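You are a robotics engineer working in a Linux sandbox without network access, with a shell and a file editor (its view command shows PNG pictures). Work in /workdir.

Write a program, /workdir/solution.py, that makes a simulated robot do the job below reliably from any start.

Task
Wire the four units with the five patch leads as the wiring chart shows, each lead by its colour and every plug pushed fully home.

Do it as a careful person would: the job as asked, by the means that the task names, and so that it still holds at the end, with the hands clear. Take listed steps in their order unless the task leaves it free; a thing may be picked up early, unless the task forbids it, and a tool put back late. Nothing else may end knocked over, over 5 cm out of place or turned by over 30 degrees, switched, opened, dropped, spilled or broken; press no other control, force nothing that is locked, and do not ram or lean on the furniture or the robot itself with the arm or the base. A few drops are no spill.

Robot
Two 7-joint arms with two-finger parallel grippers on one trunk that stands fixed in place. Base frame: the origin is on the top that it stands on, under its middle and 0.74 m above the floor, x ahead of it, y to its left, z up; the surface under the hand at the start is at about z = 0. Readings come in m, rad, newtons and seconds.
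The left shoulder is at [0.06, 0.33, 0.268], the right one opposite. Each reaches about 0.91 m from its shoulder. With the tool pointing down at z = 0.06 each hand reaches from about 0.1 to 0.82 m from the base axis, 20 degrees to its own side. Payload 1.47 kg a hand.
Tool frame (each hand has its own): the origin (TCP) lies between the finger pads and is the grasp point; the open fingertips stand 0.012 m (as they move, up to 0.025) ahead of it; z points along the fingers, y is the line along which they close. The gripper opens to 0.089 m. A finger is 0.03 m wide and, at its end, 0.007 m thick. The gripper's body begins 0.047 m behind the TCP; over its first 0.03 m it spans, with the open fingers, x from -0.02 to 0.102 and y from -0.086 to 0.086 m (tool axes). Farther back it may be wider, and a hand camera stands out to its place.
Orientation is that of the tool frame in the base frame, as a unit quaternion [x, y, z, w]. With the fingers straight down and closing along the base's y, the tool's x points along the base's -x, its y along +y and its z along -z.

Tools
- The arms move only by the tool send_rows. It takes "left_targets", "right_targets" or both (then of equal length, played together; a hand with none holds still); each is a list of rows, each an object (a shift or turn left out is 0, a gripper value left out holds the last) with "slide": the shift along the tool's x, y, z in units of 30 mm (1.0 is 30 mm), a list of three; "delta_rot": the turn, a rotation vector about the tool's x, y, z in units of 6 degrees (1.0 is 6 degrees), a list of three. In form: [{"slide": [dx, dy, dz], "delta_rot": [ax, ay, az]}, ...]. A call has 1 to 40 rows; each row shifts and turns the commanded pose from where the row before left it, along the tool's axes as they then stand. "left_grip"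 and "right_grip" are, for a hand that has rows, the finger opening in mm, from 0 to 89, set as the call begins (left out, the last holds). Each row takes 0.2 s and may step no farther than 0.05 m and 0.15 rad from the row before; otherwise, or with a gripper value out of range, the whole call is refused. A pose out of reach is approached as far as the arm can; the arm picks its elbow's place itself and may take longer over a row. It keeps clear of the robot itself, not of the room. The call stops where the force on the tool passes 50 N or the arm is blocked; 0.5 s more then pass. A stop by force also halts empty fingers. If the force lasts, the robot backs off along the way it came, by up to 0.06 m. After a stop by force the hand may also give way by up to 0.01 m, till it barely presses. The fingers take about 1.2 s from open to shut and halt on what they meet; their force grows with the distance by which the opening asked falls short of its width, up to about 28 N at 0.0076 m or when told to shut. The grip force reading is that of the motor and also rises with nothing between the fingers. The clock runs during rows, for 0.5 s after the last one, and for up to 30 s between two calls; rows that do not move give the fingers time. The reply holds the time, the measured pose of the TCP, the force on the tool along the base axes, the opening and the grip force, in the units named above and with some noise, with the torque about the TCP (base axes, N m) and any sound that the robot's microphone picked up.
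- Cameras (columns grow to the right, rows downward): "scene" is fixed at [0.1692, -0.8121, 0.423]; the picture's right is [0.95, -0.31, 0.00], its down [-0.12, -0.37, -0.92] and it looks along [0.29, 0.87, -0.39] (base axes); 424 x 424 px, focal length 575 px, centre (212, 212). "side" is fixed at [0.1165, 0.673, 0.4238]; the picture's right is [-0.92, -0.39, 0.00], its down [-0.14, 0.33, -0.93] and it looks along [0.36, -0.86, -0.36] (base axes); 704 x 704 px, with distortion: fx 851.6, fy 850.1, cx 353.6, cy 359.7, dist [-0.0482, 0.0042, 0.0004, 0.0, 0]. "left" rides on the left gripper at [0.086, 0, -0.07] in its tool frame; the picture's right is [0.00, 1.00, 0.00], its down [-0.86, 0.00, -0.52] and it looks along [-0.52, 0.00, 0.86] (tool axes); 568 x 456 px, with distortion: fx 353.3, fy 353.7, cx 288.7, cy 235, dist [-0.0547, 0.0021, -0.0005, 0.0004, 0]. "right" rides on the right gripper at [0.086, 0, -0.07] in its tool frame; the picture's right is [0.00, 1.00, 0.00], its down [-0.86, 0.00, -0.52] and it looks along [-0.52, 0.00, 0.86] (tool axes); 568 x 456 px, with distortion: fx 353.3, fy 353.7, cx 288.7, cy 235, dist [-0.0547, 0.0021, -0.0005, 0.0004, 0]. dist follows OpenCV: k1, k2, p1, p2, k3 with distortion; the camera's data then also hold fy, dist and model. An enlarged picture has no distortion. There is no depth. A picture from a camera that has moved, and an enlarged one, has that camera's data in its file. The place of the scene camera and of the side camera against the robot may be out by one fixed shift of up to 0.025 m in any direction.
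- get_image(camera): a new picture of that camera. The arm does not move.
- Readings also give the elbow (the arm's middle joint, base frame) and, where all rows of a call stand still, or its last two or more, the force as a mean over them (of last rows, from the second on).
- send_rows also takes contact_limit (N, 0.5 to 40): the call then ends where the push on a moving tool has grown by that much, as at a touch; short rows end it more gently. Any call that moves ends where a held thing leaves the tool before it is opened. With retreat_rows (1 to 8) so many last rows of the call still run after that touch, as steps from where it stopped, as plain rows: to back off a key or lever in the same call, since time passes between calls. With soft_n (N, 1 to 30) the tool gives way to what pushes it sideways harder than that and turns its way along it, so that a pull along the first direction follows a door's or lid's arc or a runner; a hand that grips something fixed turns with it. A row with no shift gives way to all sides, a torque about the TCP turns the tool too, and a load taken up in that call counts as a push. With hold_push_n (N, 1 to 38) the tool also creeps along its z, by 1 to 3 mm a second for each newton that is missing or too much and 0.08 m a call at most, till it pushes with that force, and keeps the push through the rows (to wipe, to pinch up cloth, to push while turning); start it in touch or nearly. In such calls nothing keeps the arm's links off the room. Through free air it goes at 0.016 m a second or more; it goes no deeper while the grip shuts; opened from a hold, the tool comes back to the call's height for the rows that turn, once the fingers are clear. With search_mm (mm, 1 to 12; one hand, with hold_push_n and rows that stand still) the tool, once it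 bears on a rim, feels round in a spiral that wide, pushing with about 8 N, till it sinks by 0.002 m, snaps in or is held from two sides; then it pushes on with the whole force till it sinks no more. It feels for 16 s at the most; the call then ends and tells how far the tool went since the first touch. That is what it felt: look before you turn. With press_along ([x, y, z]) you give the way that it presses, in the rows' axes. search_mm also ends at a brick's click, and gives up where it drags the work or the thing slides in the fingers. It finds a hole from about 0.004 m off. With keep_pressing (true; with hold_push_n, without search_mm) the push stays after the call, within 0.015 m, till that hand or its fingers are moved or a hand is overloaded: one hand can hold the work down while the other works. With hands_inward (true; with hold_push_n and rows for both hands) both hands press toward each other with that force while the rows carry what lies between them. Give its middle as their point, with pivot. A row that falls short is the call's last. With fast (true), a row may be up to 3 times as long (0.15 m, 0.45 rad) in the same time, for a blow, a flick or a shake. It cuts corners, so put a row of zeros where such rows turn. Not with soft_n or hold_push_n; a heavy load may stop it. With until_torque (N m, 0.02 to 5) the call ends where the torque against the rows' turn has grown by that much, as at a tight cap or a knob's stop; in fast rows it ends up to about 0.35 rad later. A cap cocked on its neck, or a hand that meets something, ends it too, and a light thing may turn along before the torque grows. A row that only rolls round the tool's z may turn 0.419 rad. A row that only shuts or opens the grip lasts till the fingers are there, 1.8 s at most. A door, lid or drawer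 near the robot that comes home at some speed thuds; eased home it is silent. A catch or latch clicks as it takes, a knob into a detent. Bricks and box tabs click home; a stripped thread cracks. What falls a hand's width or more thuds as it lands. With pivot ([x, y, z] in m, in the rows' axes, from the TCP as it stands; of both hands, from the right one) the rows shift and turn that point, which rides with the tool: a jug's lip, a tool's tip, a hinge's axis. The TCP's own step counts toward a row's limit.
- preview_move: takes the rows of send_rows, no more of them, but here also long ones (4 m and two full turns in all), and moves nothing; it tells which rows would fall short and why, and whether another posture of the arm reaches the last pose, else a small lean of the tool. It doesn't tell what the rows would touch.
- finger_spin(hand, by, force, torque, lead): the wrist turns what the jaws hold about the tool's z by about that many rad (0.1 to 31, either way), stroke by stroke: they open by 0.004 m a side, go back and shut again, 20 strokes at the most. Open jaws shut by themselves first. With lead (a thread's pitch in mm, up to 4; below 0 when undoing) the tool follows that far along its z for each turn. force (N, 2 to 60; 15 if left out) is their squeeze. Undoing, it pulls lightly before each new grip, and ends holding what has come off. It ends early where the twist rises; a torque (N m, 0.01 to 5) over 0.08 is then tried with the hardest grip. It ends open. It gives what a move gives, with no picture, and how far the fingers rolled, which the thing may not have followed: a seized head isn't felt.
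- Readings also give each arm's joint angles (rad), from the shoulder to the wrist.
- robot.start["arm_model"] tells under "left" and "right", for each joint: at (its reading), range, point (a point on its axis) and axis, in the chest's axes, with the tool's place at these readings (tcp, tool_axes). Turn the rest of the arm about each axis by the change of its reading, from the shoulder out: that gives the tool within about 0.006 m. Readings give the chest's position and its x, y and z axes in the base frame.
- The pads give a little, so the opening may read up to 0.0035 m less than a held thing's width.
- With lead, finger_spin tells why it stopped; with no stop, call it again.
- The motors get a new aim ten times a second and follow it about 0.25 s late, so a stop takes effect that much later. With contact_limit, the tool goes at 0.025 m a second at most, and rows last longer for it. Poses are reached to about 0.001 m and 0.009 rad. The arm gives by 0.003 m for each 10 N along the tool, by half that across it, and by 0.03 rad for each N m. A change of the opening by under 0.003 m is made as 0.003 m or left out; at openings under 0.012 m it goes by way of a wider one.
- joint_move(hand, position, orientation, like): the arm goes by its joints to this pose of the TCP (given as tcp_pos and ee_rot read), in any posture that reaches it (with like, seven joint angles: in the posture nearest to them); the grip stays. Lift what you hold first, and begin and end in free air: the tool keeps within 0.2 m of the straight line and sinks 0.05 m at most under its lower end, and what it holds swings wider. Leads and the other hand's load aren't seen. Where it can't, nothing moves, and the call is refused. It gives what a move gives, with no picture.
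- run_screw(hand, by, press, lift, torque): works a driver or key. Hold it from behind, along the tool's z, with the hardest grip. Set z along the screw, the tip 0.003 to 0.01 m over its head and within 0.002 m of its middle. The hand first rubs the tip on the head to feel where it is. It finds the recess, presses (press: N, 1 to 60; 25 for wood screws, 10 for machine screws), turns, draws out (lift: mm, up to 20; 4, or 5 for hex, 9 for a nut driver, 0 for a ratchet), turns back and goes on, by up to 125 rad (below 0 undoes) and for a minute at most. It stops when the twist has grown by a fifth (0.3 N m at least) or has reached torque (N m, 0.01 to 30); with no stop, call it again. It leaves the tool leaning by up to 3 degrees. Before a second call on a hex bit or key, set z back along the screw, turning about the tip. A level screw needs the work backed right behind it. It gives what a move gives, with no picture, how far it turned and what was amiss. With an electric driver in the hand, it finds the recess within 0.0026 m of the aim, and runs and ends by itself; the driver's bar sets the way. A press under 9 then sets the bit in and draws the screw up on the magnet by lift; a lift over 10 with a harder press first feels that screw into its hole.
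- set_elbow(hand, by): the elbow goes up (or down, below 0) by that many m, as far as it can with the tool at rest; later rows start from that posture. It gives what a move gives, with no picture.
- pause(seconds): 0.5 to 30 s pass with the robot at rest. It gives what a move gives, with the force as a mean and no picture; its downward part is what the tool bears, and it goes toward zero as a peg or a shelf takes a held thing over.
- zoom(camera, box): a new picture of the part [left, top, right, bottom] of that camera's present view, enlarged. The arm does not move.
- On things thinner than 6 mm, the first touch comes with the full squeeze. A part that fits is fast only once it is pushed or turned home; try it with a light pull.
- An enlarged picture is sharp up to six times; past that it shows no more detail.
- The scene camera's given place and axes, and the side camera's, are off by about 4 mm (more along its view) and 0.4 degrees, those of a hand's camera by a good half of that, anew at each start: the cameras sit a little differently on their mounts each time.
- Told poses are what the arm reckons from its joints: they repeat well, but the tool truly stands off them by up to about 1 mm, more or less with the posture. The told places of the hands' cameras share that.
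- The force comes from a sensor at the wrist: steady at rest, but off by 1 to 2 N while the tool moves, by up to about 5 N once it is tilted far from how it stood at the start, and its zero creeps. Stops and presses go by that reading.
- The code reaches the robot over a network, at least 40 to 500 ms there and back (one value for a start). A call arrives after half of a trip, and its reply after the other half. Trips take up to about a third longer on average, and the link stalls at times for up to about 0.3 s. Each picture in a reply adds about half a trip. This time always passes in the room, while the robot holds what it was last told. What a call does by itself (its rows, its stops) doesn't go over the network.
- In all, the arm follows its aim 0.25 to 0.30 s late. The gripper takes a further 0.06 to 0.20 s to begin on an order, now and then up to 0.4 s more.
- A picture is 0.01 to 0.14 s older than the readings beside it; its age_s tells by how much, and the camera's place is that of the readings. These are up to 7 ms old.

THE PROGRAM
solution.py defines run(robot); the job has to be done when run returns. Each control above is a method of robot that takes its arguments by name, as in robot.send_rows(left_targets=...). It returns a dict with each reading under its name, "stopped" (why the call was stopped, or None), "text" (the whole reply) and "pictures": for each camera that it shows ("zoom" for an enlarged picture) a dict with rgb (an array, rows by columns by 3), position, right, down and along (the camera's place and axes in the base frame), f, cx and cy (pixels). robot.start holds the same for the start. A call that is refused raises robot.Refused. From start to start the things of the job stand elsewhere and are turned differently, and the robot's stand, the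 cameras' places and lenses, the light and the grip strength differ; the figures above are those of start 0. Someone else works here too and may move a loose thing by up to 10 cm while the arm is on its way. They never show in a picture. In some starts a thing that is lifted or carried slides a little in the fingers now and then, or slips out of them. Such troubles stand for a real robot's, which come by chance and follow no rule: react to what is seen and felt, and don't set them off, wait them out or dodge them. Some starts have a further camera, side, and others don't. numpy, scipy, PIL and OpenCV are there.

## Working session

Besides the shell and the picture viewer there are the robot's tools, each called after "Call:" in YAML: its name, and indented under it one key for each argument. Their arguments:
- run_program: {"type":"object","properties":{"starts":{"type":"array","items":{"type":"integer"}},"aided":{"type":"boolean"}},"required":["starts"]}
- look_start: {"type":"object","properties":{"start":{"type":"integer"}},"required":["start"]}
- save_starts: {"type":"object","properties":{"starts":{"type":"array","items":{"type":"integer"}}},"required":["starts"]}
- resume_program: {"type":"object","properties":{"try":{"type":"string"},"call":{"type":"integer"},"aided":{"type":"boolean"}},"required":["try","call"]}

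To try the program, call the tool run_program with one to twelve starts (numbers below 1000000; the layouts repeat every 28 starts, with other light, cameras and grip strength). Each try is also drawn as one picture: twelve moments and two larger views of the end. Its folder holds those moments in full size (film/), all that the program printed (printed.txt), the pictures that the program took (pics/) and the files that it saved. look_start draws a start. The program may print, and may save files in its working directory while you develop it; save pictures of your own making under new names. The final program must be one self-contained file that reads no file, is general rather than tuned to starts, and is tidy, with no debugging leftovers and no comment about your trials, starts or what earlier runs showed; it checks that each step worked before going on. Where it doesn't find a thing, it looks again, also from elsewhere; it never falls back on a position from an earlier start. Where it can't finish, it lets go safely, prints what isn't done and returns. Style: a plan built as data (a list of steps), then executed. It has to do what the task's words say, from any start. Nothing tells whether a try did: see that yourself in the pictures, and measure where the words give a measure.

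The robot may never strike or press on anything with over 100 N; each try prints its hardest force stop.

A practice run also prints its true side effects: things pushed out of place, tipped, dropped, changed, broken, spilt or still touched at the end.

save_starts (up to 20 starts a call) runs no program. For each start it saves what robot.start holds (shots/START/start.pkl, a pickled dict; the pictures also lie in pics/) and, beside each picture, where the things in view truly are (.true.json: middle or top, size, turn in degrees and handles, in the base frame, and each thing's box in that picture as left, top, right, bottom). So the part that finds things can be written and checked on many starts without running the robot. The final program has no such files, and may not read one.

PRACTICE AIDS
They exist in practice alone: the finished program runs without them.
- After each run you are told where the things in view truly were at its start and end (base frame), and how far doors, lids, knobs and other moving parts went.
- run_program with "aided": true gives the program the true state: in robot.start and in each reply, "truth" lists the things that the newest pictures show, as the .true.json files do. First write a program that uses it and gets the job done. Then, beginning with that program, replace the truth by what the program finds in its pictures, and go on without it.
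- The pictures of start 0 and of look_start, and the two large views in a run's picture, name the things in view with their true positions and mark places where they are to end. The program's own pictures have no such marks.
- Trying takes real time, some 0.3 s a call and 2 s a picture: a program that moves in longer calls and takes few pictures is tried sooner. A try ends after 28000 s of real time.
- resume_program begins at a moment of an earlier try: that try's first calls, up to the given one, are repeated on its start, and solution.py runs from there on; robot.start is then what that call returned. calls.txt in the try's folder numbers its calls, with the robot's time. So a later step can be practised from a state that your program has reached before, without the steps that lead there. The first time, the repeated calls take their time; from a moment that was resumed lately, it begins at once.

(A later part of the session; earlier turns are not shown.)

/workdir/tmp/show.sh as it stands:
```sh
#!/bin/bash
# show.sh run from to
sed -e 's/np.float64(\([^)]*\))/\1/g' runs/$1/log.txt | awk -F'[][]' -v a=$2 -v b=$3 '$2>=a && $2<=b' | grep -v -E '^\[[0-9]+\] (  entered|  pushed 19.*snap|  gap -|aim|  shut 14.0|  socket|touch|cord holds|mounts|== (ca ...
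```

```bash
cd /workdir; tmp/show.sh 014_start3 0 500; grep -h '  socket' runs/014_start3/log.txt
```

```text
[24] rack [461.7 460.2] [ 178.6  108.6   64.5   20.3  -43.7  -87.8 -131.7 -195.8 -239.9 -283.9]
[39] loose r(363 -81 5 16)(344 -18 5 19) o(353 34 4 -29)(385 91 5 -27) y(373 138 6 2)(372 205 5 1) g(351 -188 5 -10)(341 -169 8 -32) b(259 -224 5 -2)(253 -133 6 12)
[39] order orange blue green red yellow oy=2.3 bg=0.5 br=0.8 gr=0.8 over ['oy', 'yo', 'gr', 'bg']
[39] == plug_in orange 1 62.7
[43] loose r(363 -80 6 15)(344 -19 6 18) o(353 34 5 -28)(385 91 5 -27) y(371 205 7 1)(372 138 6 2) g(351 -188 5 -10)(341 -169 8 -32) b(259 -224 5 -2)(253 -133 6 12)
[45] take orange [385.1  91.    5.3] -27 pitch 1 again [ 0.5 -0.8  0. ] 1.00
[45]   grasp [6.0, 22.0, 1.5] entry [0, 0]  0.00 plain 0.00
[55]   gap 0.1 [-6.6  0.  20.6] pitch -0.6 [ 1.3 -0.1  1.2]
[56] == plug_in orange 1 102.4
[60] loose r(363 -81 6 16)(344 -18 5 18) o(354 35 6 -35) y(387 213 7 -12)(413 177 7 -12) g(342 -169 7 -33)(351 -188 6 -15) b(253 -133 7 14)(259 -224 5 -2)
[62] take orange [354.1  34.7   6.1] -35 pitch 1 again [-0.1 -0.7  0. ] 0.98
[62]   grasp [6.0, 22.0, 1.5] entry [0, 0]  0.00 plain 0.00
[69]   pushed 19 left 9.8 -> 3.1 [-1.6  0.3 -0.3] None stopped in row 11 
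[70]   gap 2.8 [-6.7  0.  21.4] pitch -1.0 [-1.6  0.3 -0.3]
[71]   pushed 25 left 2.8 -> -1.8 [-0.2 -1.2 -2.7] snap stopped in row 12 
[73] == plug_in blue 1 140.0
[78] loose r(343 -19 7 20)(362 -81 6 16) y(387 213 7 -12)(413 177 7 -12) g(350 -189 6 -12)(341 -170 7 -30) b(259 -224 5 -2)(252 -134 7 13)
[80] take blue [ 252.  -133.7    7.1] 13 pitch 1 again [-0.2 -0.  -0. ] 1.00
[80]   grasp [14.0, 17.5, 5.0] entry [0, -12] sweep 0.52 plain 1.90
[91] == plug_in blue 1 184.7
[95] loose r(343 -19 7 20)(363 -81 7 18) y(387 213 7 -12)(413 177 7 -12) g(372 -180 6 -50)(368 -198 6 -21) b(252 -221 6 -61)
[97] take blue [ 252.2 -221.5    5.8] -61 pitch 3 again [ 0.4 -0.7 -0. ] 1.00
[97]   grasp [6.0, 22.0, 1.5] entry [0, 0]  0.00 plain 0.00
[107] == plug_in green 1 224.0
[111] loose r(343 -19 7 18)(363 -80 5 17) y(387 213 7 -12)(413 177 7 -12) g(368 -198 6 -29)(373 -180 6 -50)
[113] take green [ 373.2 -180.4    5.7] -50 pitch 2 again [ 0.5 -0.8 -0. ] 0.83
[113]   grasp [6.0, 22.0, 1.5] entry [-30, 0]  0.69 plain 3.20
[122] == plug_in green 1 266.1
[126] loose r(343 -20 6 19)(362 -82 7 16) y(387 213 7 -12)(413 177 7 -12) g(412 -209 6 -58)
[128] take green [ 411.7 -209.3    6.2] -58 pitch -4 again [ 0.4 -0.2 -0. ] 0.91
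[128]   grasp [6.0, 22.0, 1.5] entry [0, 0]  0.00 plain 0.00
[137] == plug_in red 1 303.2
[141] loose r(363 -81 5 17)(343 -19 6 18) y(387 213 7 -12)(413 177 7 -12)
[143] take red [362.5 -81.1   5.4] 17 pitch 1 again [-0.   0.1 -0. ] 1.00
[143]   grasp [6.0, 22.0, 1.5] entry [0, 12] sweep 0.34 plain 0.40
[152]   pushed 19 left 10.8 -> 1.2 [ 5.2  0.  -3.2] None stopped in row 9 (
[154]   gap 0.8 [-7.1  0.  20.5] pitch -0.7 [ 2.4 -0.3 -0.6]
[155] == plug_in red 1 345.4
[159] loose r(348 -22 5 61) y(391 215 7 -19)(412 179 7 -10)
[161] plug_in: the right hand did not get to [ 0.35 -0.02  0.08]: it fell short
[161] == plug_in red 2 354.6
[165] loose r(348 -22 5 61) y(391 214 7 -17)(413 178 7 -10)
[167] plug_in: the right hand did not get to [ 0.35 -0.02  0.08]: it fell short
[167] == plug_in red 3 363.2
[171] loose r(348 -22 5 60) y(392 214 7 -19)(413 178 7 -9)
[173] plug_in: the right hand did not get to [ 0.35 -0.02  0.08]: it fell short
[173] == plug_in red 4 372.1
[177] loose r(348 -23 5 60) y(413 178 7 -10)(392 214 7 -19)
[179] plug_in: the right hand did not get to [ 0.35 -0.02  0.08]: it fell short
[179] == plug_in red 5 381.2
[183] loose r(348 -22 5 61) y(412 178 7 -9)(391 214 7 -19)
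[185] plug_in: the right hand did not get to [ 0.35 -0.02  0.09]: it fell short
[185] == plug_in red 6 390.2
[189] loose r(348 -23 5 61) y(412 178 7 -9)(392 214 7 155)
[191] plug_in: the right hand did not get to [ 0.35 -0.02  0.08]: it fell short
[191] == plug_in red 7 398.8
[195] loose r(348 -22 5 61) y(391 214 7 -19)(412 178 7 -10)
[197] plug_in: the right hand did not get to [ 0.35 -0.02  0.08]: it fell short
[197] == plug_in red 8 407.7
[201] loose r(348 -22 5 61) y(391 214 7 -18)(412 178 7 -10)
[203] plug_in: the right hand did not get to [ 0.35 -0.02  0.08]: it fell short
[203] == plug_in red 9 417.0
[207] loose r(348 -22 5 61) y(391 214 7 -17)(413 178 7 -10)
[209] plug_in: the right hand did not get to [ 0.35 -0.02  0.09]: it fell short
[209] == plug_in yellow 1 425.8
[213] loose r(349 -21 6 61) y(392 215 7 -19)(413 179 7 -10)
[215] take yellow [412.8 178.9   7.4] -10 pitch -3 again [-0.6 -0.2  0. ] 0.95
[215]   grasp [10.0, 22.0, 5.0] entry [0, -22] sweep 0.85 plain 5.10
[218] plug_in: the fingers meet something at the yellow plug
[219] == plug_in yellow 2 443.7
[224] loose r(349 -21 6 61) y(396 222 6 -16)(420 206 6 -3)
[226] take yellow [419.5 205.5   6.4] -3 pitch -1 again [0.  0.1 0. ] 0.89
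[226]   grasp [22.0, 17.5, 5.0] entry [-44, 0]  2.13 plain 3.60
[228]   shut 3.6 [ 1.6 -0.9  0.6]
[229] plug_in: the fingers shut to -10.4 mm of the yellow plug's width
[230] == plug_in yellow 3 467.3
[234] loose r(348 -22 7 62) y(429 235 7 -12)(435 220 7 5)
[237] take yellow [434.7 220.    7.4] 5 pitch -2 again [0.6 0.4 0. ] 0.68
[237]   grasp [10.0, 22.0, 5.0] entry [-44, 0]  3.23 plain 3.81
[239]   shut 3.9 [ 0.5 -1.9  0.6]
[240] plug_in: the fingers shut to -10.1 mm of the yellow plug's width
[241] == plug_in yellow 4 493.4
[245] loose r(348 -22 7 62) y(445 246 6 -9)(453 230 8 6)
[245] == draw_back yellow 1 497.5
[247] draw yellow [264. 228.   2.] [286. 228.   2.] [-110.  -78.    0.] right
[252]   touch [286.4 227.6  23.7] [-0.8 -0.2  0. ]
[254]   drawn [-110.8  -77.5   -0.1] [-0.2  0.4 -0.4]
[255] == plug_in yellow 5 522.3
[259] loose r(348 -22 6 62) y(318 238 4 11)(345 227 5 41)
[263] loose r(348 -22 6 62) y(318 238 4 11)(345 226 5 41)
[265] take yellow [344.7 226.4   5. ] 41 pitch 3 again [-0.1  0.2  0. ] 1.00
[265]   grasp [4.0, 22.0, 1.5] entry [34, 0]  0.72 plain 5.10
[267]   shut 17.1 [-0.1  0.  -0.2]
[268] plug_in: the fingers shut to +3.1 mm of the yellow plug's width
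[269] == plug_in yellow 6 552.1
[273] loose r(348 -22 6 62) y(307 212 6 27)(338 220 6 49)
[275] take yellow [307.2 212.1   5.6] 27 pitch 4 again [-0.3  0.3  0. ] 0.92
[275]   grasp [10.0, 17.5, 5.0] entry [0, 0]  0.22 plain 3.60
[280] lay down at [231. -50.   7.] 0.000
[283] == plug_in yellow 7 590.3
[288] loose r(348 -21 7 59) y(351 201 8 43)(231 -50 7 -0)
[290] take yellow [350.9 201.2   8.4] 43 pitch 12 again [0.3 0.9 0. ] 0.94
[290]   grasp [6.0, 22.0, 5.0] entry [34, 0]  0.53 plain 1.13
[297]   pushed 19 left 10.4 -> 1.8 [-0.2 -0.4 -2.9] None stopped in row 12 
[298]   gap 2.0 [-7.1 -0.  22. ] pitch -0.2 [-0.2 -0.4 -2.9]
[299]   pushed 25 left 2.1 -> -2.5 [-21.5   6.3   4.3] snap 
[305] == plug_in yellow 1 642.0
[310] loose r(348 -23 7 60) y(215 -67 7 -118)
[312] take yellow [215.3 -66.7   7.2] -118 pitch 11 again [ 1.8 -0.3 -0. ] 1.00
[312]   grasp [6.0, 22.0, 1.5] entry [0, 0]  0.00 plain 0.00
[322] == check  1 689.4
[335] == plug_in red 1 707.3
[340] loose r(348 -22 6 61)
[342] take red [348.2 -22.1   6.1] 61 pitch -2 again [-0.   0.7 -0. ] 0.96
[342]   grasp [6.0, 22.0, 1.5] entry [34, 0]  0.50 plain 1.90
[349]   pushed 19 left 9.4 -> 3.3 [-0.5 -0.5  0.6] None stopped in row 9 (
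[350]   gap 3.0 [-6.3  0.  20.7] pitch -0.8 [-0.5 -0.5  0.6]
[351]   pushed 25 left 2.9 -> -1.9 [-0.8 -0.4 -0.3] snap stopped in row 12 
[353] == check  2 752.3
[367] real 702 cpu 26 pictures 120
[335]   socket 0 [-1.3 -1.5 -0. ] [0.71, 0.74, 0.73]
[335]   socket 1 [-0.1 -0.5 -0.8] [1.0, 0.98, 0.62]
[335]   socket 2 [ 0.2 -0.2 -0.4] [0.8, 0.79, 0.44]
[335]   socket 3 [ 0.2  0.3 -0.3] [1.0, 1.0, 0.59]
[335]   socket 4 [ 0.4  0.1 -0.5] [0.87, 0.89, 0.56]
[335]   socket 5 [ 0.4  0.  -0.8] [1.0, 1.0, 0.6]
[335]   socket 6 [0. 0. 0.] [0.0, 0.0, 0.0]
[335]   socket 7 [ 0.7  0.3 -0.4] [1.0, 1.0, 0.62]
[335]   socket 8 [-0.2  0.1 -0.3] [0.98, 0.98, 0.58]
[335]   socket 9 [-1.2  0.5 -0.4] [1.0, 1.0, 0.62]
[366]   socket 0 [-1.3 -1.1 -0.3] [0.75, 0.75, 0.67]
[366]   socket 1 [ 0.  -0.4 -1. ] [1.0, 1.0, 0.64]
[366]   socket 2 [ 0.1 -1.  -0.4] [0.8, 0.8, 0.45]
[366]   socket 3 [ 0.2  0.4 -0.5] [1.0, 1.0, 0.61]
[366]   socket 4 [ 0.2 -0.5 -0.3] [0.91, 0.88, 0.42]
[366]   socket 5 [ 0.2  0.2 -0.5] [1.0, 0.98, 0.64]
[366]   socket 6 [ 0.5  0.  -0.9] [1.0, 1.0, 0.58]
[366]   socket 7 [ 0.5  0.7 -0.6] [1.0, 1.0, 0.58]
[366]   socket 8 [-0.1 -0.  -0.8] [1.0, 1.0, 0.54]
[366]   socket 9 [-1.1  0.3 -0.9] [1.0, 1.0, 0.68]
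```

```bash
cd /workdir; cat src/10_vision.py src/20_find.py
```

```text
"""Wire the four units with the five patch leads as the wiring chart shows.

The hands' cameras find the sockets, read the chart and find the plugs. From these a plan is built, one
step for each lead. Each plug is taken from above, measured in the fingers, pushed home and checked.
"""
import copy
import itertools
from collections import Counter, deque
from dataclasses import dataclass, field

import cv2
import numpy as np
from scipy.ndimage import gaussian_filter1d, map_coordinates
from scipy.optimize import least_squares
from scipy.signal import find_peaks
from scipy.spatial.transform import Rotation

MM = 1e-3
DEG = np.pi / 180
UP = np.array([0.0, 0.0, 1.0])
SIDE = {"left": 1, "right": -1}

# The labels of pixels: a lead's colour (by its hue in degrees), dark, plain or hidden.
HUES = {"red": (-14, 10), "orange": (15, 36), "yellow": (44, 66), "green": (115, 160), "blue": (205, 240)}
COLOURS = list(HUES)
DARK = len(COLOURS)
PLAIN = DARK + 1
HIDDEN = -1

# A lead. A plug's frame lies in the middle of its body, with x along the pin.
BODY_HALF = np.array([13.0, 7.0, 7.0]) * MM
BODY_ROUND = 2.5 * MM
PIN_LENGTH = 14 * MM
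BOOT_END = -23 * MM
BOOT_RADII = (4.45 * MM, 2.8 * MM)
CORD_RADIUS = 2 * MM
CORD_LENGTH = 0.36

# The units.
SOCKET_HEIGHT = 36 * MM
RING_RADIUS = 2.5 * MM
UNIT_HEIGHT = 58 * MM
UNIT_DEPTH = 75 * MM
UNIT_MARGIN = 31 * MM

# The gripper, in the tool frame.
CAMERA_MOUNT = np.array([0.0854, 0.0, -0.0696])
CAMERA_AXES = np.array([[0.0, 1.0, 0.0], [-0.8561, 0.0, -0.5168], [-0.5168, 0.0, 0.8561]])
FINGER_HALF = 15 * MM
OPEN_TIP = 11.3 * MM
SHUT_TIP = 25.2 * MM


class Trouble(Exception):
    """A step did not work."""


# ---------------------------------------------------------------- geometry

def unit(v):
    return v / np.linalg.norm(v, axis=-1, keepdims=True)


def wrap(angle):
    return (angle + np.pi) % (2 * np.pi) - np.pi


def turn(axis, angle):
    return Rotation.from_euler(axis, angle).as_matrix()


def heading(yaw):
    return np.stack([np.cos(yaw), np.sin(yaw), np.zeros_like(yaw)], -1)


def grid(*axes):
    return np.stack(np.meshgrid(*axes, indexing="ij"), -1).reshape(-1, len(axes))


def apart(a, b):
    """The level distance between points."""
    return np.linalg.norm((np.asarray(a) - b)[..., :2], axis=-1)


@dataclass(eq=False)
class Pose:
    p: np.ndarray
    R: np.ndarray

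    def __matmul__(self, other):
        return Pose(self.p + self.R @ other.p, self.R @ other.R)

    def inverse(self):
        return Pose(-self.R.T @ self.p, self.R.T)

    def apply(self, points):
        return np.asarray(points) @ self.R.T + self.p

    def shifted(self, shift):
        return Pose(self.p + shift, self.R)

    def at_height(self, z):
        return self.shifted((z - self.p[2]) * UP)

    def level(self):
        return level_pose(self.p, self.yaw)

    def nudged(self, change):
        """This pose, shifted and turned along its own axes."""
        return self @ Pose(np.asarray(change[:3], float), Rotation.from_rotvec(change[3:]).as_matrix())

    @property
    def yaw(self):
        return np.arctan2(-self.R[0, 1], self.R[1, 1])

    @property
    def tilt(self):
        """Of a tool: how far its fingers lean forward."""
        return np.arctan2(self.R[:, 2] @ heading(self.yaw), -self.R[2, 2])


def level_pose(p, yaw):
    return Pose(np.array(p, float), turn("z", yaw))


def tool_pose(p, yaw=0.0, tilt=0.0):
    """The tool pointing down with its camera behind it, headed along yaw, its fingers leaning forward by tilt."""
    return Pose(np.array(p, float), turn("z", yaw) @ turn("y", np.pi - tilt))


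def body_points():
    around = np.unique(unit(grid(*[np.linspace(0, 1, 3)] * 3)[1:]).round(6), axis=0)
    corner = BODY_HALF - BODY_ROUND + BODY_ROUND * around
    return np.vstack([corner * signs for signs in itertools.product((-1, 1), repeat=3)])


def ring_points(x, radius, count=16):
    angle = np.arange(count) * 2 * np.pi / count
    return np.c_[np.full(count, x), radius * np.cos(angle), radius * np.sin(angle)]


BODY = body_points()
BOOT = np.vstack([ring_points(-BODY_HALF[0], BOOT_RADII[0]), ring_points(BOOT_END, BOOT_RADII[1])])
PIN_TIP = np.array([BODY_HALF[0] + PIN_LENGTH, 0, 0])


# ---------------------------------------------------------------- pictures

def table_colour(rgb):
    pixels = rgb.reshape(-1, 3)[::7].astype(np.float32)
    high, low = pixels.max(1), pixels.min(1)
    pale = (high - low < 0.36 * high) & (high > 0.5 * np.percentile(high, 95))
    return np.median(pixels[pale] if pale.any() else pixels, axis=0) + 1e-3


def sample(image, pixels):
    if image.ndim == 3:
        return np.stack([sample(image[..., channel], pixels) for channel in range(3)], -1)
    return map_coordinates(image, [pixels[..., 1], pixels[..., 0]], order=1, mode="nearest")


def disc(radius):
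    return cv2.getStructuringElement(cv2.MORPH_ELLIPSE, (2 * radius + 1,) * 2)


class View:
    """A picture from a hand's camera, balanced on the table's colour, with a label for each pixel."""

    def __init__(self, picture, tcp, mount, white=None):
        u, _, vt = np.linalg.svd(np.array([picture[axis] for axis in ("right", "down", "along")], float))
        self.R = u @ vt
        self.tool = Pose(np.array(tcp, float), self.R.T @ CAMERA_AXES)
        self.p = self.tool.apply(mount)
        self.f = np.array([picture["f"], picture.get("fy", picture["f"])], float)
        self.centre = np.array([picture["cx"], picture["cy"]], float)
        self.dist = np.array(picture.get("dist", np.zeros(5)), float)
        self.white = table_colour(picture["rgb"]) if white is None else white
        self.rgb = cv2.GaussianBlur((picture["rgb"] / self.white).astype(np.float32), (0, 0), 0.6)
        hue, saturation, self.value = cv2.split(cv2.cvtColor(self.rgb, cv2.COLOR_RGB2HSV))
        self.paleness = self.rgb.min(2)
        hue = (hue + 60) % 360 - 60
        vivid = (saturation > 0.42) & (self.value * saturation > 0.17)
        self.labels = np.where(self.value < 0.42, DARK, PLAIN).astype(np.int8)
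        for index, (low, high) in enumerate(HUES.values()):
            self.labels[vivid & (hue > low) & (hue < high)] = index

    def project(self, points):
        local = (np.asarray(points) - self.p) @ self.R.T
        xy = np.clip(local[..., :2] / np.maximum(local[..., 2:], 1e-3), -1.5, 1.5)
        x, y = xy[..., 0], xy[..., 1]
        k1, k2, p1, p2, k3 = self.dist
        r2 = x * x + y * y
        radial = 1 + r2 * (k1 + r2 * (k2 + r2 * k3))
        bent = np.stack([x * radial + 2 * p1 * x * y + p2 * (r2 + 2 * x * x),
                         y * radial + p1 * (r2 + 2 * y * y) + 2 * p2 * x * y], -1)
        return bent * self.f + self.centre

    def back_project(self, pixels, z):
        """The points at this height that these pixels show."""
        matrix = np.array([[self.f[0], 0, self.centre[0]], [0, self.f[1], self.centre[1]], [0, 0, 1]])
        xy = cv2.undistortPoints(np.asarray(pixels, float).reshape(-1, 1, 2), matrix, self.dist)[:, 0]
        rays = np.c_[xy, np.ones(len(xy))] @ self.R
        return self.p + rays * (z - self.p[2]) / np.minimum(rays[:, 2:], -1e-3)

    def scale(self, point):
        """Pixels per metre at that point."""
        return self.f[0] / max((point - self.p) @ self.R[2], 0.01)

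    def label_of(self, pixels):
        u, v = np.rint(pixels[..., 0]).astype(int), np.rint(pixels[..., 1]).astype(int)
        height, width = self.labels.shape
        inside = (u >= 0) & (u < width) & (v >= 0) & (v < height)
        return np.where(inside, self.labels[np.clip(v, 0, height - 1), np.clip(u, 0, width - 1)], HIDDEN)

    def label_at(self, points):
        return self.label_of(self.project(points))

    def mask(self, colour):
        """The pixels of this colour, without the thin fringes where two other colours meet."""
        return cv2.morphologyEx((self.labels == COLOURS.index(colour)).astype(np.uint8), cv2.MORPH_OPEN, disc(1))

    def without(self, pixels):
        view = copy.copy(self)
        view.labels = np.where(pixels, HIDDEN, self.labels).astype(np.int8)
        return view

    def only(self, colour):
        """This view without what the other leads cover."""
        others = cv2.dilate(sum(self.mask(other) for other in COLOURS if other != colour), disc(1))
        return self.without((others > 0) & (self.labels != COLOURS.index(colour)))

    def hull(self, points):
        return cv2.convexHull(self.project(points).astype(np.float32))

    def covered(self, points):
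        """The pixels that the convex solid with these corners covers."""
        corners = np.rint(self.hull(points)).astype(np.int32)
        return cv2.fillConvexPoly(np.zeros(self.labels.shape, np.uint8), corners, 1) > 0

    def hide(self, points):
        self.labels[self.covered(points)] = HIDDEN

    def hide_fingers(self, opening):
        tip = SHUT_TIP if opening < 0.06 else OPEN_TIP + 2 * MM
        across = (-FINGER_HALF - MM, FINGER_HALF + MM)
        for side in (-1, 1):
            pad = grid(across, side * (opening / 2 + np.array([-MM, 15 * MM])), (tip + MM, tip - 42 * MM))
            link = grid(across, side * (opening / 2 + np.array([0, 55 * MM])), [tip - 70 * MM])
            self.hide(self.tool.apply(pad))
            self.hide(self.tool.apply(np.vstack([pad[1::2], link])))


def share(views, points, labels, unseen=0.0):
    """The part of these points (along the last axis but one) that shows any of the labels, where they are seen."""
    found = np.array([view.label_at(points) for view in views])
    seen = (found != HIDDEN).sum((0, -1))
    return np.where(seen > points.shape[-2] / 2, np.isin(found, labels).sum((0, -1)) / np.maximum(seen, 1), unseen)


def find_mount(pictures, opening):
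    """Where a camera truly sits on its gripper, from the outlines of the open fingers in its pictures; or None."""
    picture = dict(pictures[0], rgb=np.max([each["rgb"] for each in pictures], axis=0))
    picture.update(zip(("right", "down", "along"), CAMERA_AXES))
    view = View(picture, np.zeros(3), CAMERA_MOUNT)
    marks = []
    for side in (-1, 1):
        y = side * opening / 2
        marks += [([x, y, OPEN_TIP], [1, 0, 0], [0, 0, 1]) for x in np.linspace(-9, 10, 12) * MM]
        marks += [([-FINGER_HALF, y, z], [0, 0, 1], [-1, 0, 0]) for z in np.linspace(-18, 6, 16) * MM]
        marks += [([FINGER_HALF, y + side * out, OPEN_TIP], [0, 1, 0], [1, 0, 1])
                  for out in np.linspace(3.4, 5.6, 6) * MM]
    points, along, outward = (np.array(column, float) for column in zip(*marks))
    shift = np.zeros(3)
    for reach in (24, 8, 3):
        pixels = view.project(points - shift)
        normals = unit(view.project(points - shift + along * MM) - pixels)[:, ::-1] * [-1, 1]
        normals *= np.sign(((view.project(points - shift + outward * MM) - pixels) * normals).sum(1))[:, None]
        lines = pixels[:, None] + np.arange(-reach - 3, reach + 3.1, 0.25)[:, None] * normals[:, None]
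        profiles = sample(view.value, lines)
        on_finger = np.maximum.accumulate(profiles, 1)[:, :-22] < 0.42
        rise = gaussian_filter1d(profiles, 3, axis=1, order=1)[:, 11:-11] * on_finger
        found = rise.max(1) > 0.012
        if found.mean() < 0.5:
            return None
        edges = lines[np.arange(len(lines)), rise.argmax(1) + 11]
        fit = least_squares(lambda x: ((view.project(points - x * MM) - edges) * normals).sum(1)[found],
                            shift / MM, loss="cauchy", f_scale=0.5)
        shift = fit.x * MM
    return CAMERA_MOUNT + shift if np.median(abs(fit.fun)) < 0.7 else None


# ---------------------------------------------------------------- the units and the chart

@dataclass
class Rack:
    """The row of units: its sockets from left to right, and the way into them."""
    sockets: np.ndarray
    yaw: float

    def seat(self, socket):
        """The pose of a plug that is home in this socket."""
        return level_pose(self.sockets[socket] - BODY_HALF[0] * heading(self.yaw), self.yaw)

    def depth(self, points):
        """How far these points lie beyond the units' faces."""
        return (points - self.sockets.mean(0)) @ heading(self.yaw)

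    def solid(self, count=2):
        length = apart(self.sockets[0], self.sockets[-1])
        box = grid(np.linspace(0, UNIT_DEPTH, 2 + count // 8), np.linspace(-UNIT_MARGIN, length + UNIT_MARGIN, count),
                   (0, UNIT_HEIGHT))
        return level_pose(self.sockets[-1] * [1, 1, 0], self.yaw).apply(box)


def ring_scores(view, centres):
    """How much a socket, a pale ring round a dark hole, stands out at each of these places."""
    ring, hole, face = (sample(view.paleness, view.project(centres[:, None] + ring_points(0, radius, count)))
                        for radius, count in ((RING_RADIUS, 16), (0.8 * MM, 4), (4.6 * MM, 16)))
    ring = ring.reshape(-1, 8, 2).mean(2)
    around = np.maximum(hole.max(1), 0.7 * face.mean(1))
    return (ring.min(1) + ring.mean(1)) / 2 - around - 1.5 * face.std(1)


def best_ring(view, near, reach):
    """The best socket within reach of a point, at that point's height, and its score."""
    for step, span in ((0.5 * MM, reach), (0.1 * MM, 0.5 * MM)):
        offsets = np.arange(-span, span + step / 2, step)
        centres = near + grid(offsets, offsets, [0])
        scores = ring_scores(view, centres)
        near = centres[scores.argmax()]
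    return near, scores.max()


def find_rings(view):
    """Places at the sockets' height where the view shows something like a socket."""
    hollow = cv2.GaussianBlur(cv2.morphologyEx(view.paleness, cv2.MORPH_BLACKHAT, np.ones((7, 7))), (0, 0), 1.2)
    peaks = (hollow == cv2.dilate(hollow, np.ones((5, 5)))) & (hollow > 0.03) & (view.labels != HIDDEN)
    places = view.back_project(np.argwhere(peaks)[:, ::-1], SOCKET_HEIGHT)
    places = places[apart(places, view.p) < 0.33]
    rings = [best_ring(view, place, 1.5 * MM) for place in places[ring_scores(view, places) > -0.1]]
    return [place for place, score in rings if score > 0.04]


def crossing(eyes, targets):
    """The point nearest to the lines of sight from these eyes to these targets."""
    rays = unit(targets - eyes)
    across = np.eye(3) - rays[:, :, None] * rays[:, None, :]
    return np.linalg.solve(across.sum(0), (across @ eyes[:, :, None]).sum(0))[:, 0]


def find_rack(views, count):
    """The straight row of that many sockets, each seen in two views or more; or None."""
    rings = sorted(((place, view.p) for view in views for place in find_rings(view)), key=lambda ring: -ring[0][1])
    if len(rings) < 2 * count:
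        return None
    places, eyes = (np.array(column) for column in zip(*rings))
    rows = {tuple(np.flatnonzero(abs((places - place) @ heading(yaw)) < 3 * MM))
            for place in places for yaw in np.arange(-8, 8.1, 0.25) * DEG}
    for row in map(np.array, sorted(rows, key=len, reverse=True)):
        groups = np.split(row, np.flatnonzero(np.diff(places[row, 1]) < -9 * MM) + 1)
        groups = [group for group in groups if np.ptp(eyes[group, 1]) > 0.03]
        if len(groups) != count:
            continue
        sockets = np.array([crossing(eyes[group], places[group]) for group in groups])
        if np.diff(sockets[:, 1]).max() < -0.025 and abs(sockets[:, 2] - SOCKET_HEIGHT).max() < 10 * MM:
            slope, offset = np.polyfit(sockets[:, 1], sockets[:, 0], 1)
            y = sockets[:, 1]
            return Rack(np.c_[offset + slope * y, y, np.full(count, SOCKET_HEIGHT)], -np.arctan(slope))
    return None


def chart_colours(view):
    """The colours of the lines that leave the chart's terminals, from left to right; none if in doubt."""
    votes = Counter()
    for row in view.labels[:, ::-1]:
        runs = [(label, len(list(run))) for label, run in itertools.groupby(row)]
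        lines = tuple(COLOURS[label] for label, length in runs if 0 <= label < DARK and length <= 9)
        if sorted(lines) == sorted(COLOURS * 2):
            votes[lines] += 1
    if not votes or max(votes.values()) < max(4, 0.7 * votes.total()):
        return ()
    return votes.most_common(1)[0][0]


# ---------------------------------------------------------------- plugs and cords

ON_BODY = grid((-10, -5, 0, 5, 10), (-4.5, 0, 4.5), [2]) * MM
ON_BOOT = grid((-16.5, -19, -21), (-1.5, 1.5), [0.5]) * MM
ON_CORD = grid((-27, -31), [0], [-0.5]) * MM
BESIDE = np.vstack([grid((-9, 0, 9), (-13.5, 13.5), [0]), grid([20], (-4, 4), [0]), grid([-21], (-8, 8), [0])]) * MM
AROUND = grid(np.arange(-76, 61, 2), np.arange(-50, 51, 2), [0]) * MM
HEIGHTS = np.arange(-10, 51, 2.5) * MM
LYING = np.array([4 * MM, 4 * MM, 0.7 * MM, 5 * DEG, 4 * DEG, 12 * DEG])
SEATED = np.array([4 * MM, 1 * MM, 0.3 * MM, 5 * DEG, 0.5 * DEG, 0.5 * DEG])


def outline(view, pose, shape, count):
    """Points of a convex shape on its outline in the view, with the outward normals in the picture."""
    pixels = view.project(pose.apply(shape))
    start = cv2.convexHull(pixels.astype(np.float32), returnPoints=False)[:, 0]
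    end = np.roll(start, -1)
    edges = pixels[end] - pixels[start]
    lengths = np.linalg.norm(edges, axis=1) + 1e-9
    along = (np.arange(count) + 0.5) / count * lengths.sum()
    k = np.searchsorted(np.cumsum(lengths), along)
    part = (1 - (np.cumsum(lengths)[k] - along) / lengths[k])[:, None]
    points = shape[start[k]] * (1 - part) + shape[end[k]] * part
    normals = edges[k][:, ::-1] * [1, -1] / lengths[k][:, None]
    outward = ((pixels[start[k]] - pixels.mean(0)) * normals).sum(1) > 0
    return points, np.where(outward[:, None], normals, -normals)


def match_edges(view, pose, shape, label, others, reach, count):
    """Where the outline of a shape truly lies: the nearest step, along each normal, from its label to any other.
    Returns the shape's points, the normals, the edges found, and how many points could be seen at all."""
    points, normals = outline(view, pose, shape, count)
    pixels = view.project(pose.apply(points))
    scale = view.scale(pose.p)
    hull = view.hull(pose.apply(others))
    free = np.array([cv2.pointPolygonTest(hull, (float(u), float(v)), True) < -0.3 * MM * scale for u, v in pixels])
    free &= view.label_of(pixels) != HIDDEN
    points, normals, pixels = points[free], normals[free], pixels[free]
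    step = max(0.25, 0.04 * MM * scale)
    rim = int(max(1.5, 0.7 * MM * scale) / step)
    half = int(reach * scale / step) + rim
    offsets = np.arange(-half, half + 1) * step
    lines = pixels[:, None] + offsets[:, None] * normals[:, None]
    labels = view.label_of(lines)
    total = np.cumsum(np.where(labels == HIDDEN, 0.5, labels == label), axis=1)
    contrast = (2 * total[:, rim:-rim] - total[:, :-2 * rim] - total[:, 2 * rim:]) / rim
    best = np.argmax(contrast - 0.3 * abs(offsets[rim:-rim]) / (reach * scale), axis=1)
    rows = np.arange(len(best))
    found = contrast[rows, best] > 0.7
    colours = sample(view.rgb, lines[rows[:, None], best[:, None] + np.arange(2 * rim + 1)])
    change = colours[:, -1:] - colours[:, :1]
    beyond = ((colours - colours[:, :1]) * change).sum(2) / ((change * change).sum(2) + 1e-6)
    middle = offsets[best] + step * ((1 - np.clip(beyond, 0, 1)).sum(1) - 0.5)
    edges = pixels + middle[:, None] * normals
    return points[found], normals[found], edges[found], len(found)


def fit_plug(views, colour, guess, freedom):
    """Lay the outlines of a plug's body and boot on the views. freedom is how far each of the guess's
    six coordinates may be out. Returns the pose and the share of the body's outline that agrees with it."""
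    views = [view for view in views if (view.label_at(guess.apply(ON_BODY)) != HIDDEN).mean() > 0.3]
    if not views:
        return guess, 0.0
    change = np.zeros(6)
    for reach in np.array([4, 2, 1.2]) * MM:
        pose = guess.nudged(change * freedom)
        bodies = [(view, *match_edges(view, pose, BODY, COLOURS.index(colour), BOOT, reach, 60)) for view in views]
        boots = [(view, *match_edges(view, pose, BOOT, DARK, BODY * 0.9, reach, 20)) for view in views]

        def misses(x, matches):
            trial = guess.nudged(x * freedom)
            return np.concatenate([((view.project(trial.apply(points)) - edges) * normals).sum(1) / view.scale(pose.p)
                                   for view, points, normals, edges, _ in matches])

        def residuals(x):
            miss = misses(x, bodies + boots) / (0.25 * reach)
            return np.r_[np.sign(miss) * np.sqrt(np.log1p(miss ** 2)), x]

        change = least_squares(residuals, change, max_nfev=12).x
    agreement = (abs(misses(change, bodies)) < 0.9 * MM).sum() / max(30, sum(body[-1] for body in bodies))
    return guess.nudged(change * freedom), agreement


def plug_scores(views, colour, places, yaws):
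    """How well a plug lying flat at each place, with each yaw, explains the views."""
    label = COLOURS.index(colour)

    def part(marks, wanted, unseen):
        turned = np.array([marks @ turn("z", yaw).T for yaw in yaws])
        return share(views, places[:, None, None] + turned, wanted, unseen)

    return (0.5 * part(ON_BODY, label, 0) + 0.35 * part(ON_BOOT, DARK, 0.5) + 0.15 * part(ON_CORD, label, 0.5)
            - 0.5 * part(BESIDE, label, 0.2))


def find_plugs(views, colour, rack):
    """The loose plugs of this colour in the views, the clearest first."""
    views = [view.only(colour) for view in views]
    places = []
    for view in views:
        size = max(3, round(8 * MM * view.f[0] / view.p[2]))
        own, seen = (cv2.blur(pixels.astype(np.float32), (size, size))
                     for pixels in (view.labels == COLOURS.index(colour), view.labels != HIDDEN))
        dense = own > np.maximum(0.75 * seen, 0.3)
        if dense.any():
            places.append(view.back_project(np.argwhere(dense)[::3, ::-1], BODY_HALF[2]))
    if not places:
        return []
    places = np.unique(np.rint(np.vstack(places)[:, :2] / (3 * MM)), axis=0) * 3 * MM
    places = np.c_[places, np.full(len(places), BODY_HALF[2])]
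    beside = abs(places[:, 1] - np.clip(places[:, 1], *rack.sockets[[-1, 0], 1])) > UNIT_MARGIN + 4 * MM
    places = places[(rack.depth(places) < UNIT_DEPTH * beside) & (apart(places, rack.sockets.mean(0)) < 0.5)]
    yaws = np.arange(-180, 180, 12) * DEG
    scores = plug_scores(views, colour, places, yaws)
    plugs = {}
    for _ in range(4):
        if not scores.size or scores.max() < 0.5:
            break
        place, yaw = np.unravel_index(scores.argmax(), scores.shape)
        pose, agreement = fit_plug(views, colour, level_pose(places[place], yaws[yaw]), LYING)
        scores[apart(places, places[place]) < 13 * MM] = 0
        if agreement > 0.45 and all(apart(pose.p, other.p) > 12 * MM for other in plugs):
            plugs[pose] = agreement
    return sorted(plugs, key=plugs.get, reverse=True)


def cords_near(views, place, plugs):
    """Points of the cords round a level place, in its frame, and their labels: at each spot, the middle of the
    heights at which the views agree on a cord. plugs lists the colours and poses of what is no cord."""
    points = place.at_height(0).apply(AROUND)[:, None] + HEIGHTS[:, None] * UP
    found = []
    for view in sorted(views, key=lambda view: np.linalg.norm(view.p - place.p))[:3]:
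        for colour, plug in plugs:
            solid = view.covered(plug.apply(np.vstack([BODY, BOOT]) * [1.1, 1.25, 1.25]))
            view = view.without(solid & np.isin(view.labels, (COLOURS.index(colour), DARK)))
        found.append(view.label_at(points))
    found = np.array(found)
    cords, labels = [], []
    for label in range(DARK):
        agreed = ((found == label).sum(0) >= 2) & (found < DARK).all(0)
        spots = agreed.sum(1) >= 2
        heights = agreed[spots] @ HEIGHTS / agreed[spots].sum(1)
        cords.append(AROUND[spots] + (np.maximum(heights, CORD_RADIUS) - place.p[2])[:, None] * UP)
        labels += [label] * spots.sum()
    return np.vstack(cords), np.array(labels, int)


def lies_over(view, upper, lower):
    """Whether the view shows the cord of the one colour cutting across that of the other."""
    pieces = view.mask(lower)
    pieces |= cv2.dilate(pieces, disc(7)) & (view.labels == DARK) & ~cv2.dilate(view.mask(upper), disc(3))
    count, index = cv2.connectedComponents(pieces)
    sizes = np.bincount(index[view.mask(lower) > 0], minlength=count)
    long = np.isin(index, np.flatnonzero(sizes > 30))
    bridges = cv2.dilate(view.mask(upper), disc(4)) & cv2.dilate(long.astype(np.uint8), disc(14))
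    return len(np.unique(cv2.connectedComponents(long | bridges)[1][long])) < len(np.unique(index[long]))


def enclosed(views, place, colour):
    """Whether the cord of this colour passes both to the left and to the right of that place."""
    line = grid([0], np.arange(0, 0.2, MM), [0])
    return all(any((view.label_at(place + side * line) == COLOURS.index(colour)).sum() > 2 for view in views)
               for side in (-1, 1))


def rearmost_bend(view, colour, near):
    """The point of this cord that lies farthest back on the table; or None."""
    _, index, boxes, _ = cv2.connectedComponentsWithStats(view.mask(colour))
    long = np.flatnonzero(boxes[1:, 2:4].max(1) > 40) + 1
    if not long.size:
        return None
    points = view.back_project(np.argwhere(np.isin(index, long))[:, ::-1], CORD_RADIUS)
    points = points[apart(points, near) < 0.8 * CORD_LENGTH]
    return np.median(points[points[:, 0] < points[:, 0].min() + 2 * MM], axis=0) if len(points) else None


def measure_held(view, colour, expected):
    """The pose of the plug in the fingers, from four edges along it: both ends of the boot and of the body."""
    ray = unit(expected.p - view.p)
    onward = unit(np.cross(expected.R[:, 1], -ray))
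    step = 0.05 * MM
    steps = np.arange(-32 * MM, 28 * MM, step)

    def line(aside):
        return view.project(expected.p + aside * expected.R[:, 1] + steps[:, None] * onward)

    def edges(*asides):
        colours = np.mean([sample(view.rgb, line(aside)) for aside in asides], axis=0)
        slope = np.linalg.norm(gaussian_filter1d(colours, 4, axis=0, order=1), axis=1) * MM / step
        return steps[find_peaks(slope, height=0.25, prominence=0.2)[0]]

    def ends(aside, label, near, candidates):
        """Those of the edges that bound the stretch with this label; NaN where there is none."""
        inside = view.label_of(line(aside)) == label
        bounds = steps[np.flatnonzero(np.diff(np.r_[False, inside[:-1], False]))].reshape(-1, 2)
        bounds = bounds[np.diff(bounds)[:, 0] > 3 * MM]
        if not len(bounds) or not len(candidates):
            return np.full(2, np.nan)
        misses = abs(candidates - bounds[abs(bounds.mean(1) - near).argmin()][:, None])
        return np.where(misses.min(1) < 1.2 * MM, candidates[misses.argmin(1)], np.nan)

    boot = ends(0, DARK, -10 * MM, edges(-0.6 * MM, 0.6 * MM))
    rears = [ends(aside, COLOURS.index(colour), boot[1] + 5 * MM, edges(aside))[0] for aside in (-5.2 * MM, 5.2 * MM)]
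    rears = [rear for rear in (*rears, np.mean(rears)) if np.isfinite(rear + boot.sum())]
    fronts = [edge for edge in edges(-3.6 * MM, 3.6 * MM) if edge > boot[1] + 10 * MM]
    if not rears or not fronts:
        raise Trouble(f"the {colour} plug is not seen in the fingers")
    if np.ptp(rears) < 0.6 * MM:
        rears = rears[-1:]
    corner = (BODY_HALF - BODY_ROUND) * [1, 0, 1]
    marks = np.array([[BOOT_END, 0, CORD_RADIUS], [-BODY_HALF[0], 0, BOOT_RADII[0]], -corner, corner])

    def pose_at(x):
        return expected.nudged([x[0] * MM, 0, x[1] * MM, 0, x[2] * DEG, 0])

    def residuals(x, rear, front):
        rays = pose_at(x).apply(marks) - view.p
        seen = [*boot, rear + BODY_ROUND - 0.1 * MM, front - BODY_ROUND]
        misses = rays @ onward / (rays @ ray) * np.linalg.norm(expected.p - view.p) - seen
        return np.r_[misses / (0.15 * MM), x / [2.5, 0.6, 6]]

    fits = [least_squares(residuals, np.zeros(3), args=pair) for pair in itertools.product(rears, fronts)]
    fit = min(fits, key=lambda each: each.cost)
    if abs(fit.fun[:4]).max() > 5:
        raise Trouble(f"the {colour} plug lies oddly in the fingers")
    return pose_at(fit.x)
```

```bash
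cd /workdir; cat src/30_arms.py src/35_grasp.py; cat tmp/hook.py
```

```text
# ---------------------------------------------------------------- the arms

SHOULDER = {hand: np.array([0.06, 0.33 * side, 0.268]) for hand, side in SIDE.items()}
PARK = {hand: tool_pose([0.27, 0.38 * side, 0.25]) for hand, side in SIDE.items()}
POSTURE = [-1.8, 1.45, 2.3, 2.6, -0.85, 1.8, -2.15]
REACH = (0.22, 0.665)
SAFE_HEIGHT = 0.11


def strain(hand, place, yaw=0.0):
    """How hard it is for this hand to stand over that place with that yaw; over 1, it cannot."""
    way = place - SHOULDER[hand]
    inward = -SIDE[hand] * (wrap(yaw) - np.arctan2(way[1], way[0]))
    radius = np.hypot(way[0], way[1])
    return np.inf if inward > 32 * DEG or radius < REACH[0] else radius / REACH[1]


def between(hand, start, goal, stride):
    """Evenly spaced tool poses from start to goal, turning the way round that this hand's wrist allows."""
    first, last = (np.r_[pose.p, wrap(pose.yaw - SIDE[hand] * 70 * DEG) + SIDE[hand] * 70 * DEG, pose.tilt]
                   for pose in (start, goal))
    count = np.ceil(max(np.linalg.norm((last - first)[:3]) / stride, np.linalg.norm((last - first)[3:]) / 0.11, 1))
    return [tool_pose(each[:3], *each[3:]) for each in np.linspace(first, last, int(count) + 1)[1:]]


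class Arms:
    """The two arms with their cameras. One works at a time; the other waits at its side."""

    def __init__(self, robot):
        self.robot = robot
        self.reply = robot.start
        self.hand = None
        self.mounts = {}
        self.whites = {}

    def call(self, control, **arguments):
        try:
            return getattr(self.robot, control)(**arguments)
        except self.robot.Refused as refusal:
            raise Trouble(f"{control} was refused: {refusal}") from refusal

    def reading(self, name):
        return np.array(self.reply[f"{self.hand}_{name}"], float)

    @property
    def pose(self):
        return Pose(self.reading("tcp_pos"), Rotation.from_quat(self.reading("ee_rot")).as_matrix())

    @property
    def force(self):
        return self.reading("ft_force")

    @property
    def width(self):
        return float(self.reading("width"))

    def follow(self, poses, rest=0, grip=None, **options):
        """Send the rows that lead through these poses, then rest. Returns why they stopped, if they did."""
        steps = [before.inverse() @ after for before, after in zip([self.pose] + poses, poses)]
        rows = [{"slide": (step.p / (30 * MM)).tolist(),
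                 "delta_rot": (Rotation.from_matrix(step.R).as_rotvec() / (6 * DEG)).tolist()} for step in steps]
        rows += [{}] * rest
        if grip is not None:
            options[f"{self.hand}_grip"] = grip / MM
        for first in range(0, len(rows), 40):
            self.reply = self.call("send_rows", **{f"{self.hand}_targets": rows[first:first + 40]}, **options)
            if self.reply["stopped"]:
                break
        return self.reply["stopped"]

    def move(self, *way, stride=0.04, **options):
        poses = [self.pose]
        for goal in way:
            poses += between(self.hand, poses[-1], goal, stride)
        return self.follow(poses[1:], **options)

    def slide(self, shift, stride=2 * MM, **options):
        count = max(1, int(np.ceil(np.linalg.norm(shift) / stride)))
        return self.follow([self.pose.shifted(shift * (k + 1) / count) for k in range(count)], **options)

    def grip(self, opening):
        self.follow([], rest=1, grip=opening)
        return self.width

    def fly(self, goal, grip=None):
        """Go to this pose through the free air above the work."""
        ends = [pose.at_height(SAFE_HEIGHT) for pose in (self.pose, goal) if pose.p[2] < SAFE_HEIGHT - MM]
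        stopped = self.move(*ends, goal, rest=2, grip=grip)
        if not stopped and self.miss(goal) > 3 * MM:
            stopped = self.move(goal, rest=2)
        if stopped or self.miss(goal) > 6 * MM:
            raise Trouble(f"the {self.hand} hand did not get to {goal.p.round(2)}: {stopped or 'it fell short'}")

    def miss(self, goal):
        error = self.pose.inverse() @ goal
        return np.linalg.norm(error.p) + 0.1 * Rotation.from_matrix(error.R).magnitude()

    def park(self):
        """Take the working hand to its side, in the posture from which it reaches the whole row."""
        if self.hand is None:
            return
        goal = PARK[self.hand]
        self.move(self.pose.at_height(max(self.pose.p[2], SAFE_HEIGHT)), goal)
        if self.miss(goal) > 0.01 or abs(self.reading("joint angles") - POSTURE).max() > 0.8:
            self.reply = self.call("joint_move", hand=self.hand, position=goal.p.tolist(),
                                   orientation=Rotation.from_matrix(goal.R).as_quat().tolist(), like=POSTURE)
        self.hand = None

    def use(self, hand):
        if hand != self.hand:
            self.park()
            self.hand = hand

    def picture(self):
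        return self.call("get_image", camera=self.hand)["pictures"][self.hand]

    def calibrate(self, hand):
        """Find where this hand's camera sits, from pictures of the open fingers before different backgrounds."""
        self.use(hand)
        self.park()
        self.use(hand)
        if self.width < 0.085:
            self.follow([], rest=8, grip=0.089)
        pictures = []
        for shift in ([0, 0, 0], [-0.04, -0.12, 0], [0.05, -0.2, -0.05], [0, -0.06, -0.08]):
            self.fly(PARK[hand].shifted(np.array(shift) * [1, SIDE[hand], 1]))
            pictures.append(self.picture())
            if len(pictures) > 1 and (mount := find_mount(pictures, self.width)) is not None:
                self.mounts[hand] = mount
                return
        raise Trouble(f"the {hand} camera does not show the fingers clearly")

    def look(self):
        view = View(self.picture(), self.pose.p, self.mounts[self.hand])
        self.whites[self.hand] = view.white
        view.hide_fingers(self.width)
        return view

    def look_between_fingers(self):
        picture = self.call("zoom", camera=self.hand, box=[189, 230, 389, 430])["pictures"]["zoom"]
        return View(picture, self.pose.p, self.mounts[self.hand], self.whites[self.hand])



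# ---------------------------------------------------------------- grasps

OPENING = 22 * MM
NARROW = 17.5 * MM
LOW_TIP = 1.5 * MM
HIGH_TIP = 5 * MM
SWEEP_TIP = 15.5 * MM
TOOL_ON_PLUG = turn("y", np.pi)

# The fingers from above: half their length, how far they reach beyond the opening, and from what height up.
FOOTPRINT = np.array([[15, 7, 0], [10, 14, 9], [14, 26, 46]]) * MM
PLUG_MARKS = np.vstack([grid(np.linspace(-13, 13, 7), (-7, 0, 7), [6]), grid((-16, -20, -23), (-3.5, 3.5), [3]),
                        grid((17, 22, 27), (-1.7, 1.7), [2])]) * MM


@dataclass(frozen=True)
class Grasp:
    """How the fingers come to a plug: they go down at the entry, measured from their place on the plug,
    and then go level. To sweep cords off the plug they do so shut, just above it; else open and low."""
    setback: float = 6 * MM
    opening: float = OPENING
    tip: float = LOW_TIP
    entry: tuple = (0, 0)
    sweep: bool = False

    @property
    def stations(self):
        """Where the fingertips stand in the plug's frame, and the opening: at the entry, in place, and down."""
        opening, tip = (0, SWEEP_TIP) if self.sweep else (self.opening, self.tip)
        place = np.array([-self.setback, 0, -BODY_HALF[2]])
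        return ((place + [*self.entry, tip], opening), (place + tip * UP, opening),
                (place + self.tip * UP, self.opening))

    @property
    def whole(self):
        """Whether the plug can be pushed home in this grasp."""
        return 4 * MM <= self.setback <= 14 * MM

    @property
    def manner(self):
        return self.sweep, *np.sign(self.entry)


def all_grasps():
    slides = [((along * MM, 0), False) for along in (0, -30, -44, 34)]
    sweeps = [(tuple(entry), True) for entry in grid((0, -26, 24), (0, -12, 12, -22, 22)) * MM]
    return [Grasp(setback * MM, opening, tip, *approach) for setback, opening, tip, approach in
            itertools.product((6, 10, 4, 14, 22, -10, -20), (OPENING, NARROW), (LOW_TIP, HIGH_TIP), slides + sweeps)]


def tool_at(plug, tips):
    """The tool's pose with its fingertips at this point of a plug's frame, leaning as the plug does."""
    tilt = np.clip(np.arcsin(plug.R[2, 0]), -15 * DEG, 15 * DEG)
    tool = tool_pose(plug.p, plug.yaw, tilt)
    place = tool.apply(TOOL_ON_PLUG @ tips)
    place[2] = max(place[2], LOW_TIP + FINGER_HALF * np.sin(abs(tilt)))
    return Pose(place - SHUT_TIP * tool.R[:, 2], tool.R)


def room(points, tips, opening):
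    """The level room that each point has from fingers that have come down to there; below 0, they meet."""
    along, aside, above = (points - tips).T
    gaps = [np.where(above > height, np.maximum(abs(along) - length, abs(aside) - opening / 2 - reach), np.inf)
            for length, reach, height in FOOTPRINT]
    return np.min(gaps, axis=0)


def hazard(grasp, cords, loose, fixed):
    """What speaks against a grasp, among these points of cords, of loose plugs and of what cannot give way."""
    entry, place, down = grasp.stations
    way = (entry, ((entry[0] + place[0]) / 2, entry[1]), down)
    if any((room(fixed, *station) < 1.5 * MM).any() for station in way):
        return np.inf
    total = (0.3 * grasp.sweep + 0.4 * (not grasp.sweep and any(grasp.entry)) + 3 * np.hypot(*grasp.entry)
             + 0.04 * (grasp.opening < OPENING) + 0.03 * (grasp.tip > LOW_TIP)
             + 8 * abs(grasp.setback - Grasp.setback) + 0.8 * (not grasp.whole))
    descents = [(cords, *entry)] + [(cords[cords[:, 2] < place[0][2]], *down)] * grasp.sweep
    for points, tips, opening in descents:
        met = room(points, tips, opening) < MM
        caught = met & (abs(points[:, 1] - tips[1]) < max(opening, NARROW) / 2 + MM)
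        total += 1.5 * min(caught.sum() / 12, 1) + 0.4 * min(met.sum() / 24, 1)
        total += 3 * (room(loose, tips, opening) < MM).any()
    return total + 0.2 * (room(loose, *down) < 2.5 * MM).any()


def cord_path(start, end):
    """About where a lead's cord lies between two plugs: a curve of the cord's length that leaves both straight."""
    t = np.linspace(0, 1, 40)[:, None]
    a, b = (plug.apply([BOOT_END, 0, 0]) for plug in (start, end))
    for pull in np.arange(0.02, 0.26, 0.01):
        path = ((1 - t) ** 3 * a + 3 * t * (1 - t) ** 2 * (a - pull * start.R[:, 0])
                + 3 * t ** 2 * (1 - t) * (b - pull * end.R[:, 0]) + t ** 3 * b)
        if np.linalg.norm(np.diff(path, axis=0), axis=1).sum() > CORD_LENGTH:
            break
    return np.vstack([start.p, path, end.p])


def within(loop, place):
    """How far a place lies inside a closed path, seen from above; below 0, it lies outside."""
    return cv2.pointPolygonTest((loop[:, :2] / MM).astype(np.float32), tuple(map(float, place[:2] / MM)), True) * MM


# ---- development hook
import pickle as _pickle, traceback as _tb, time as _time
np.set_printoptions(precision=3, suppress=True, linewidth=200, legacy='1.25')
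_LIMIT = globals().get('_LIMIT', 1100)
class _Out(BaseException): pass
class _Rec:
    def __init__(s, robot):
        s._r = robot; s.Refused = robot.Refused; s.start = robot.start; s.log = [('start', {}, s._slim(robot.start))]
        s._t0 = robot.start['time_s']
    def _slim(s, rep):
        rep = dict(rep)
        if rep.get('pictures'): rep['pictures'] = {k: dict(v, rgb=cv2.imencode('.png', v['rgb'])[1]) for k, v in rep['pictures'].items()}
        return rep
    def __getattr__(s, name):
        def f(**a):
            try: rep = getattr(s._r, name)(**a)
            except s.Refused as e:
                s.log.append((name, a, str(e))); raise
            s.log.append((name, a, s._slim(rep)))
            if rep.get('time_s', 0) - s._t0 > _LIMIT or len(s.log) > 700: raise _Out()
            return rep
        return f
_run = run
_print = print
def run(robot):
    global print
    rec = _Rec(robot); t = _time.time(); lines = []
    def print(*a):
        lines.append(' '.join([f'[{len(rec.log) - 1}]', *map(str, a)]))
    try: _run(rec)
    except _Out: print('OUT OF TIME')
    except Exception: print(_tb.format_exc())
    finally:
        _pickle.dump(rec.log, open('rec.pkl', 'wb')); print('real', round(_time.time() - t), 'cpu', round(_time.process_time()), 'pictures', sum(n in ('get_image', 'zoom') for n, _, _ in rec.log))
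        open('log.txt', 'w').write('\n'.join(lines) + '\n'); _print(lines[-2][-300:]); _print(lines[-1])
```

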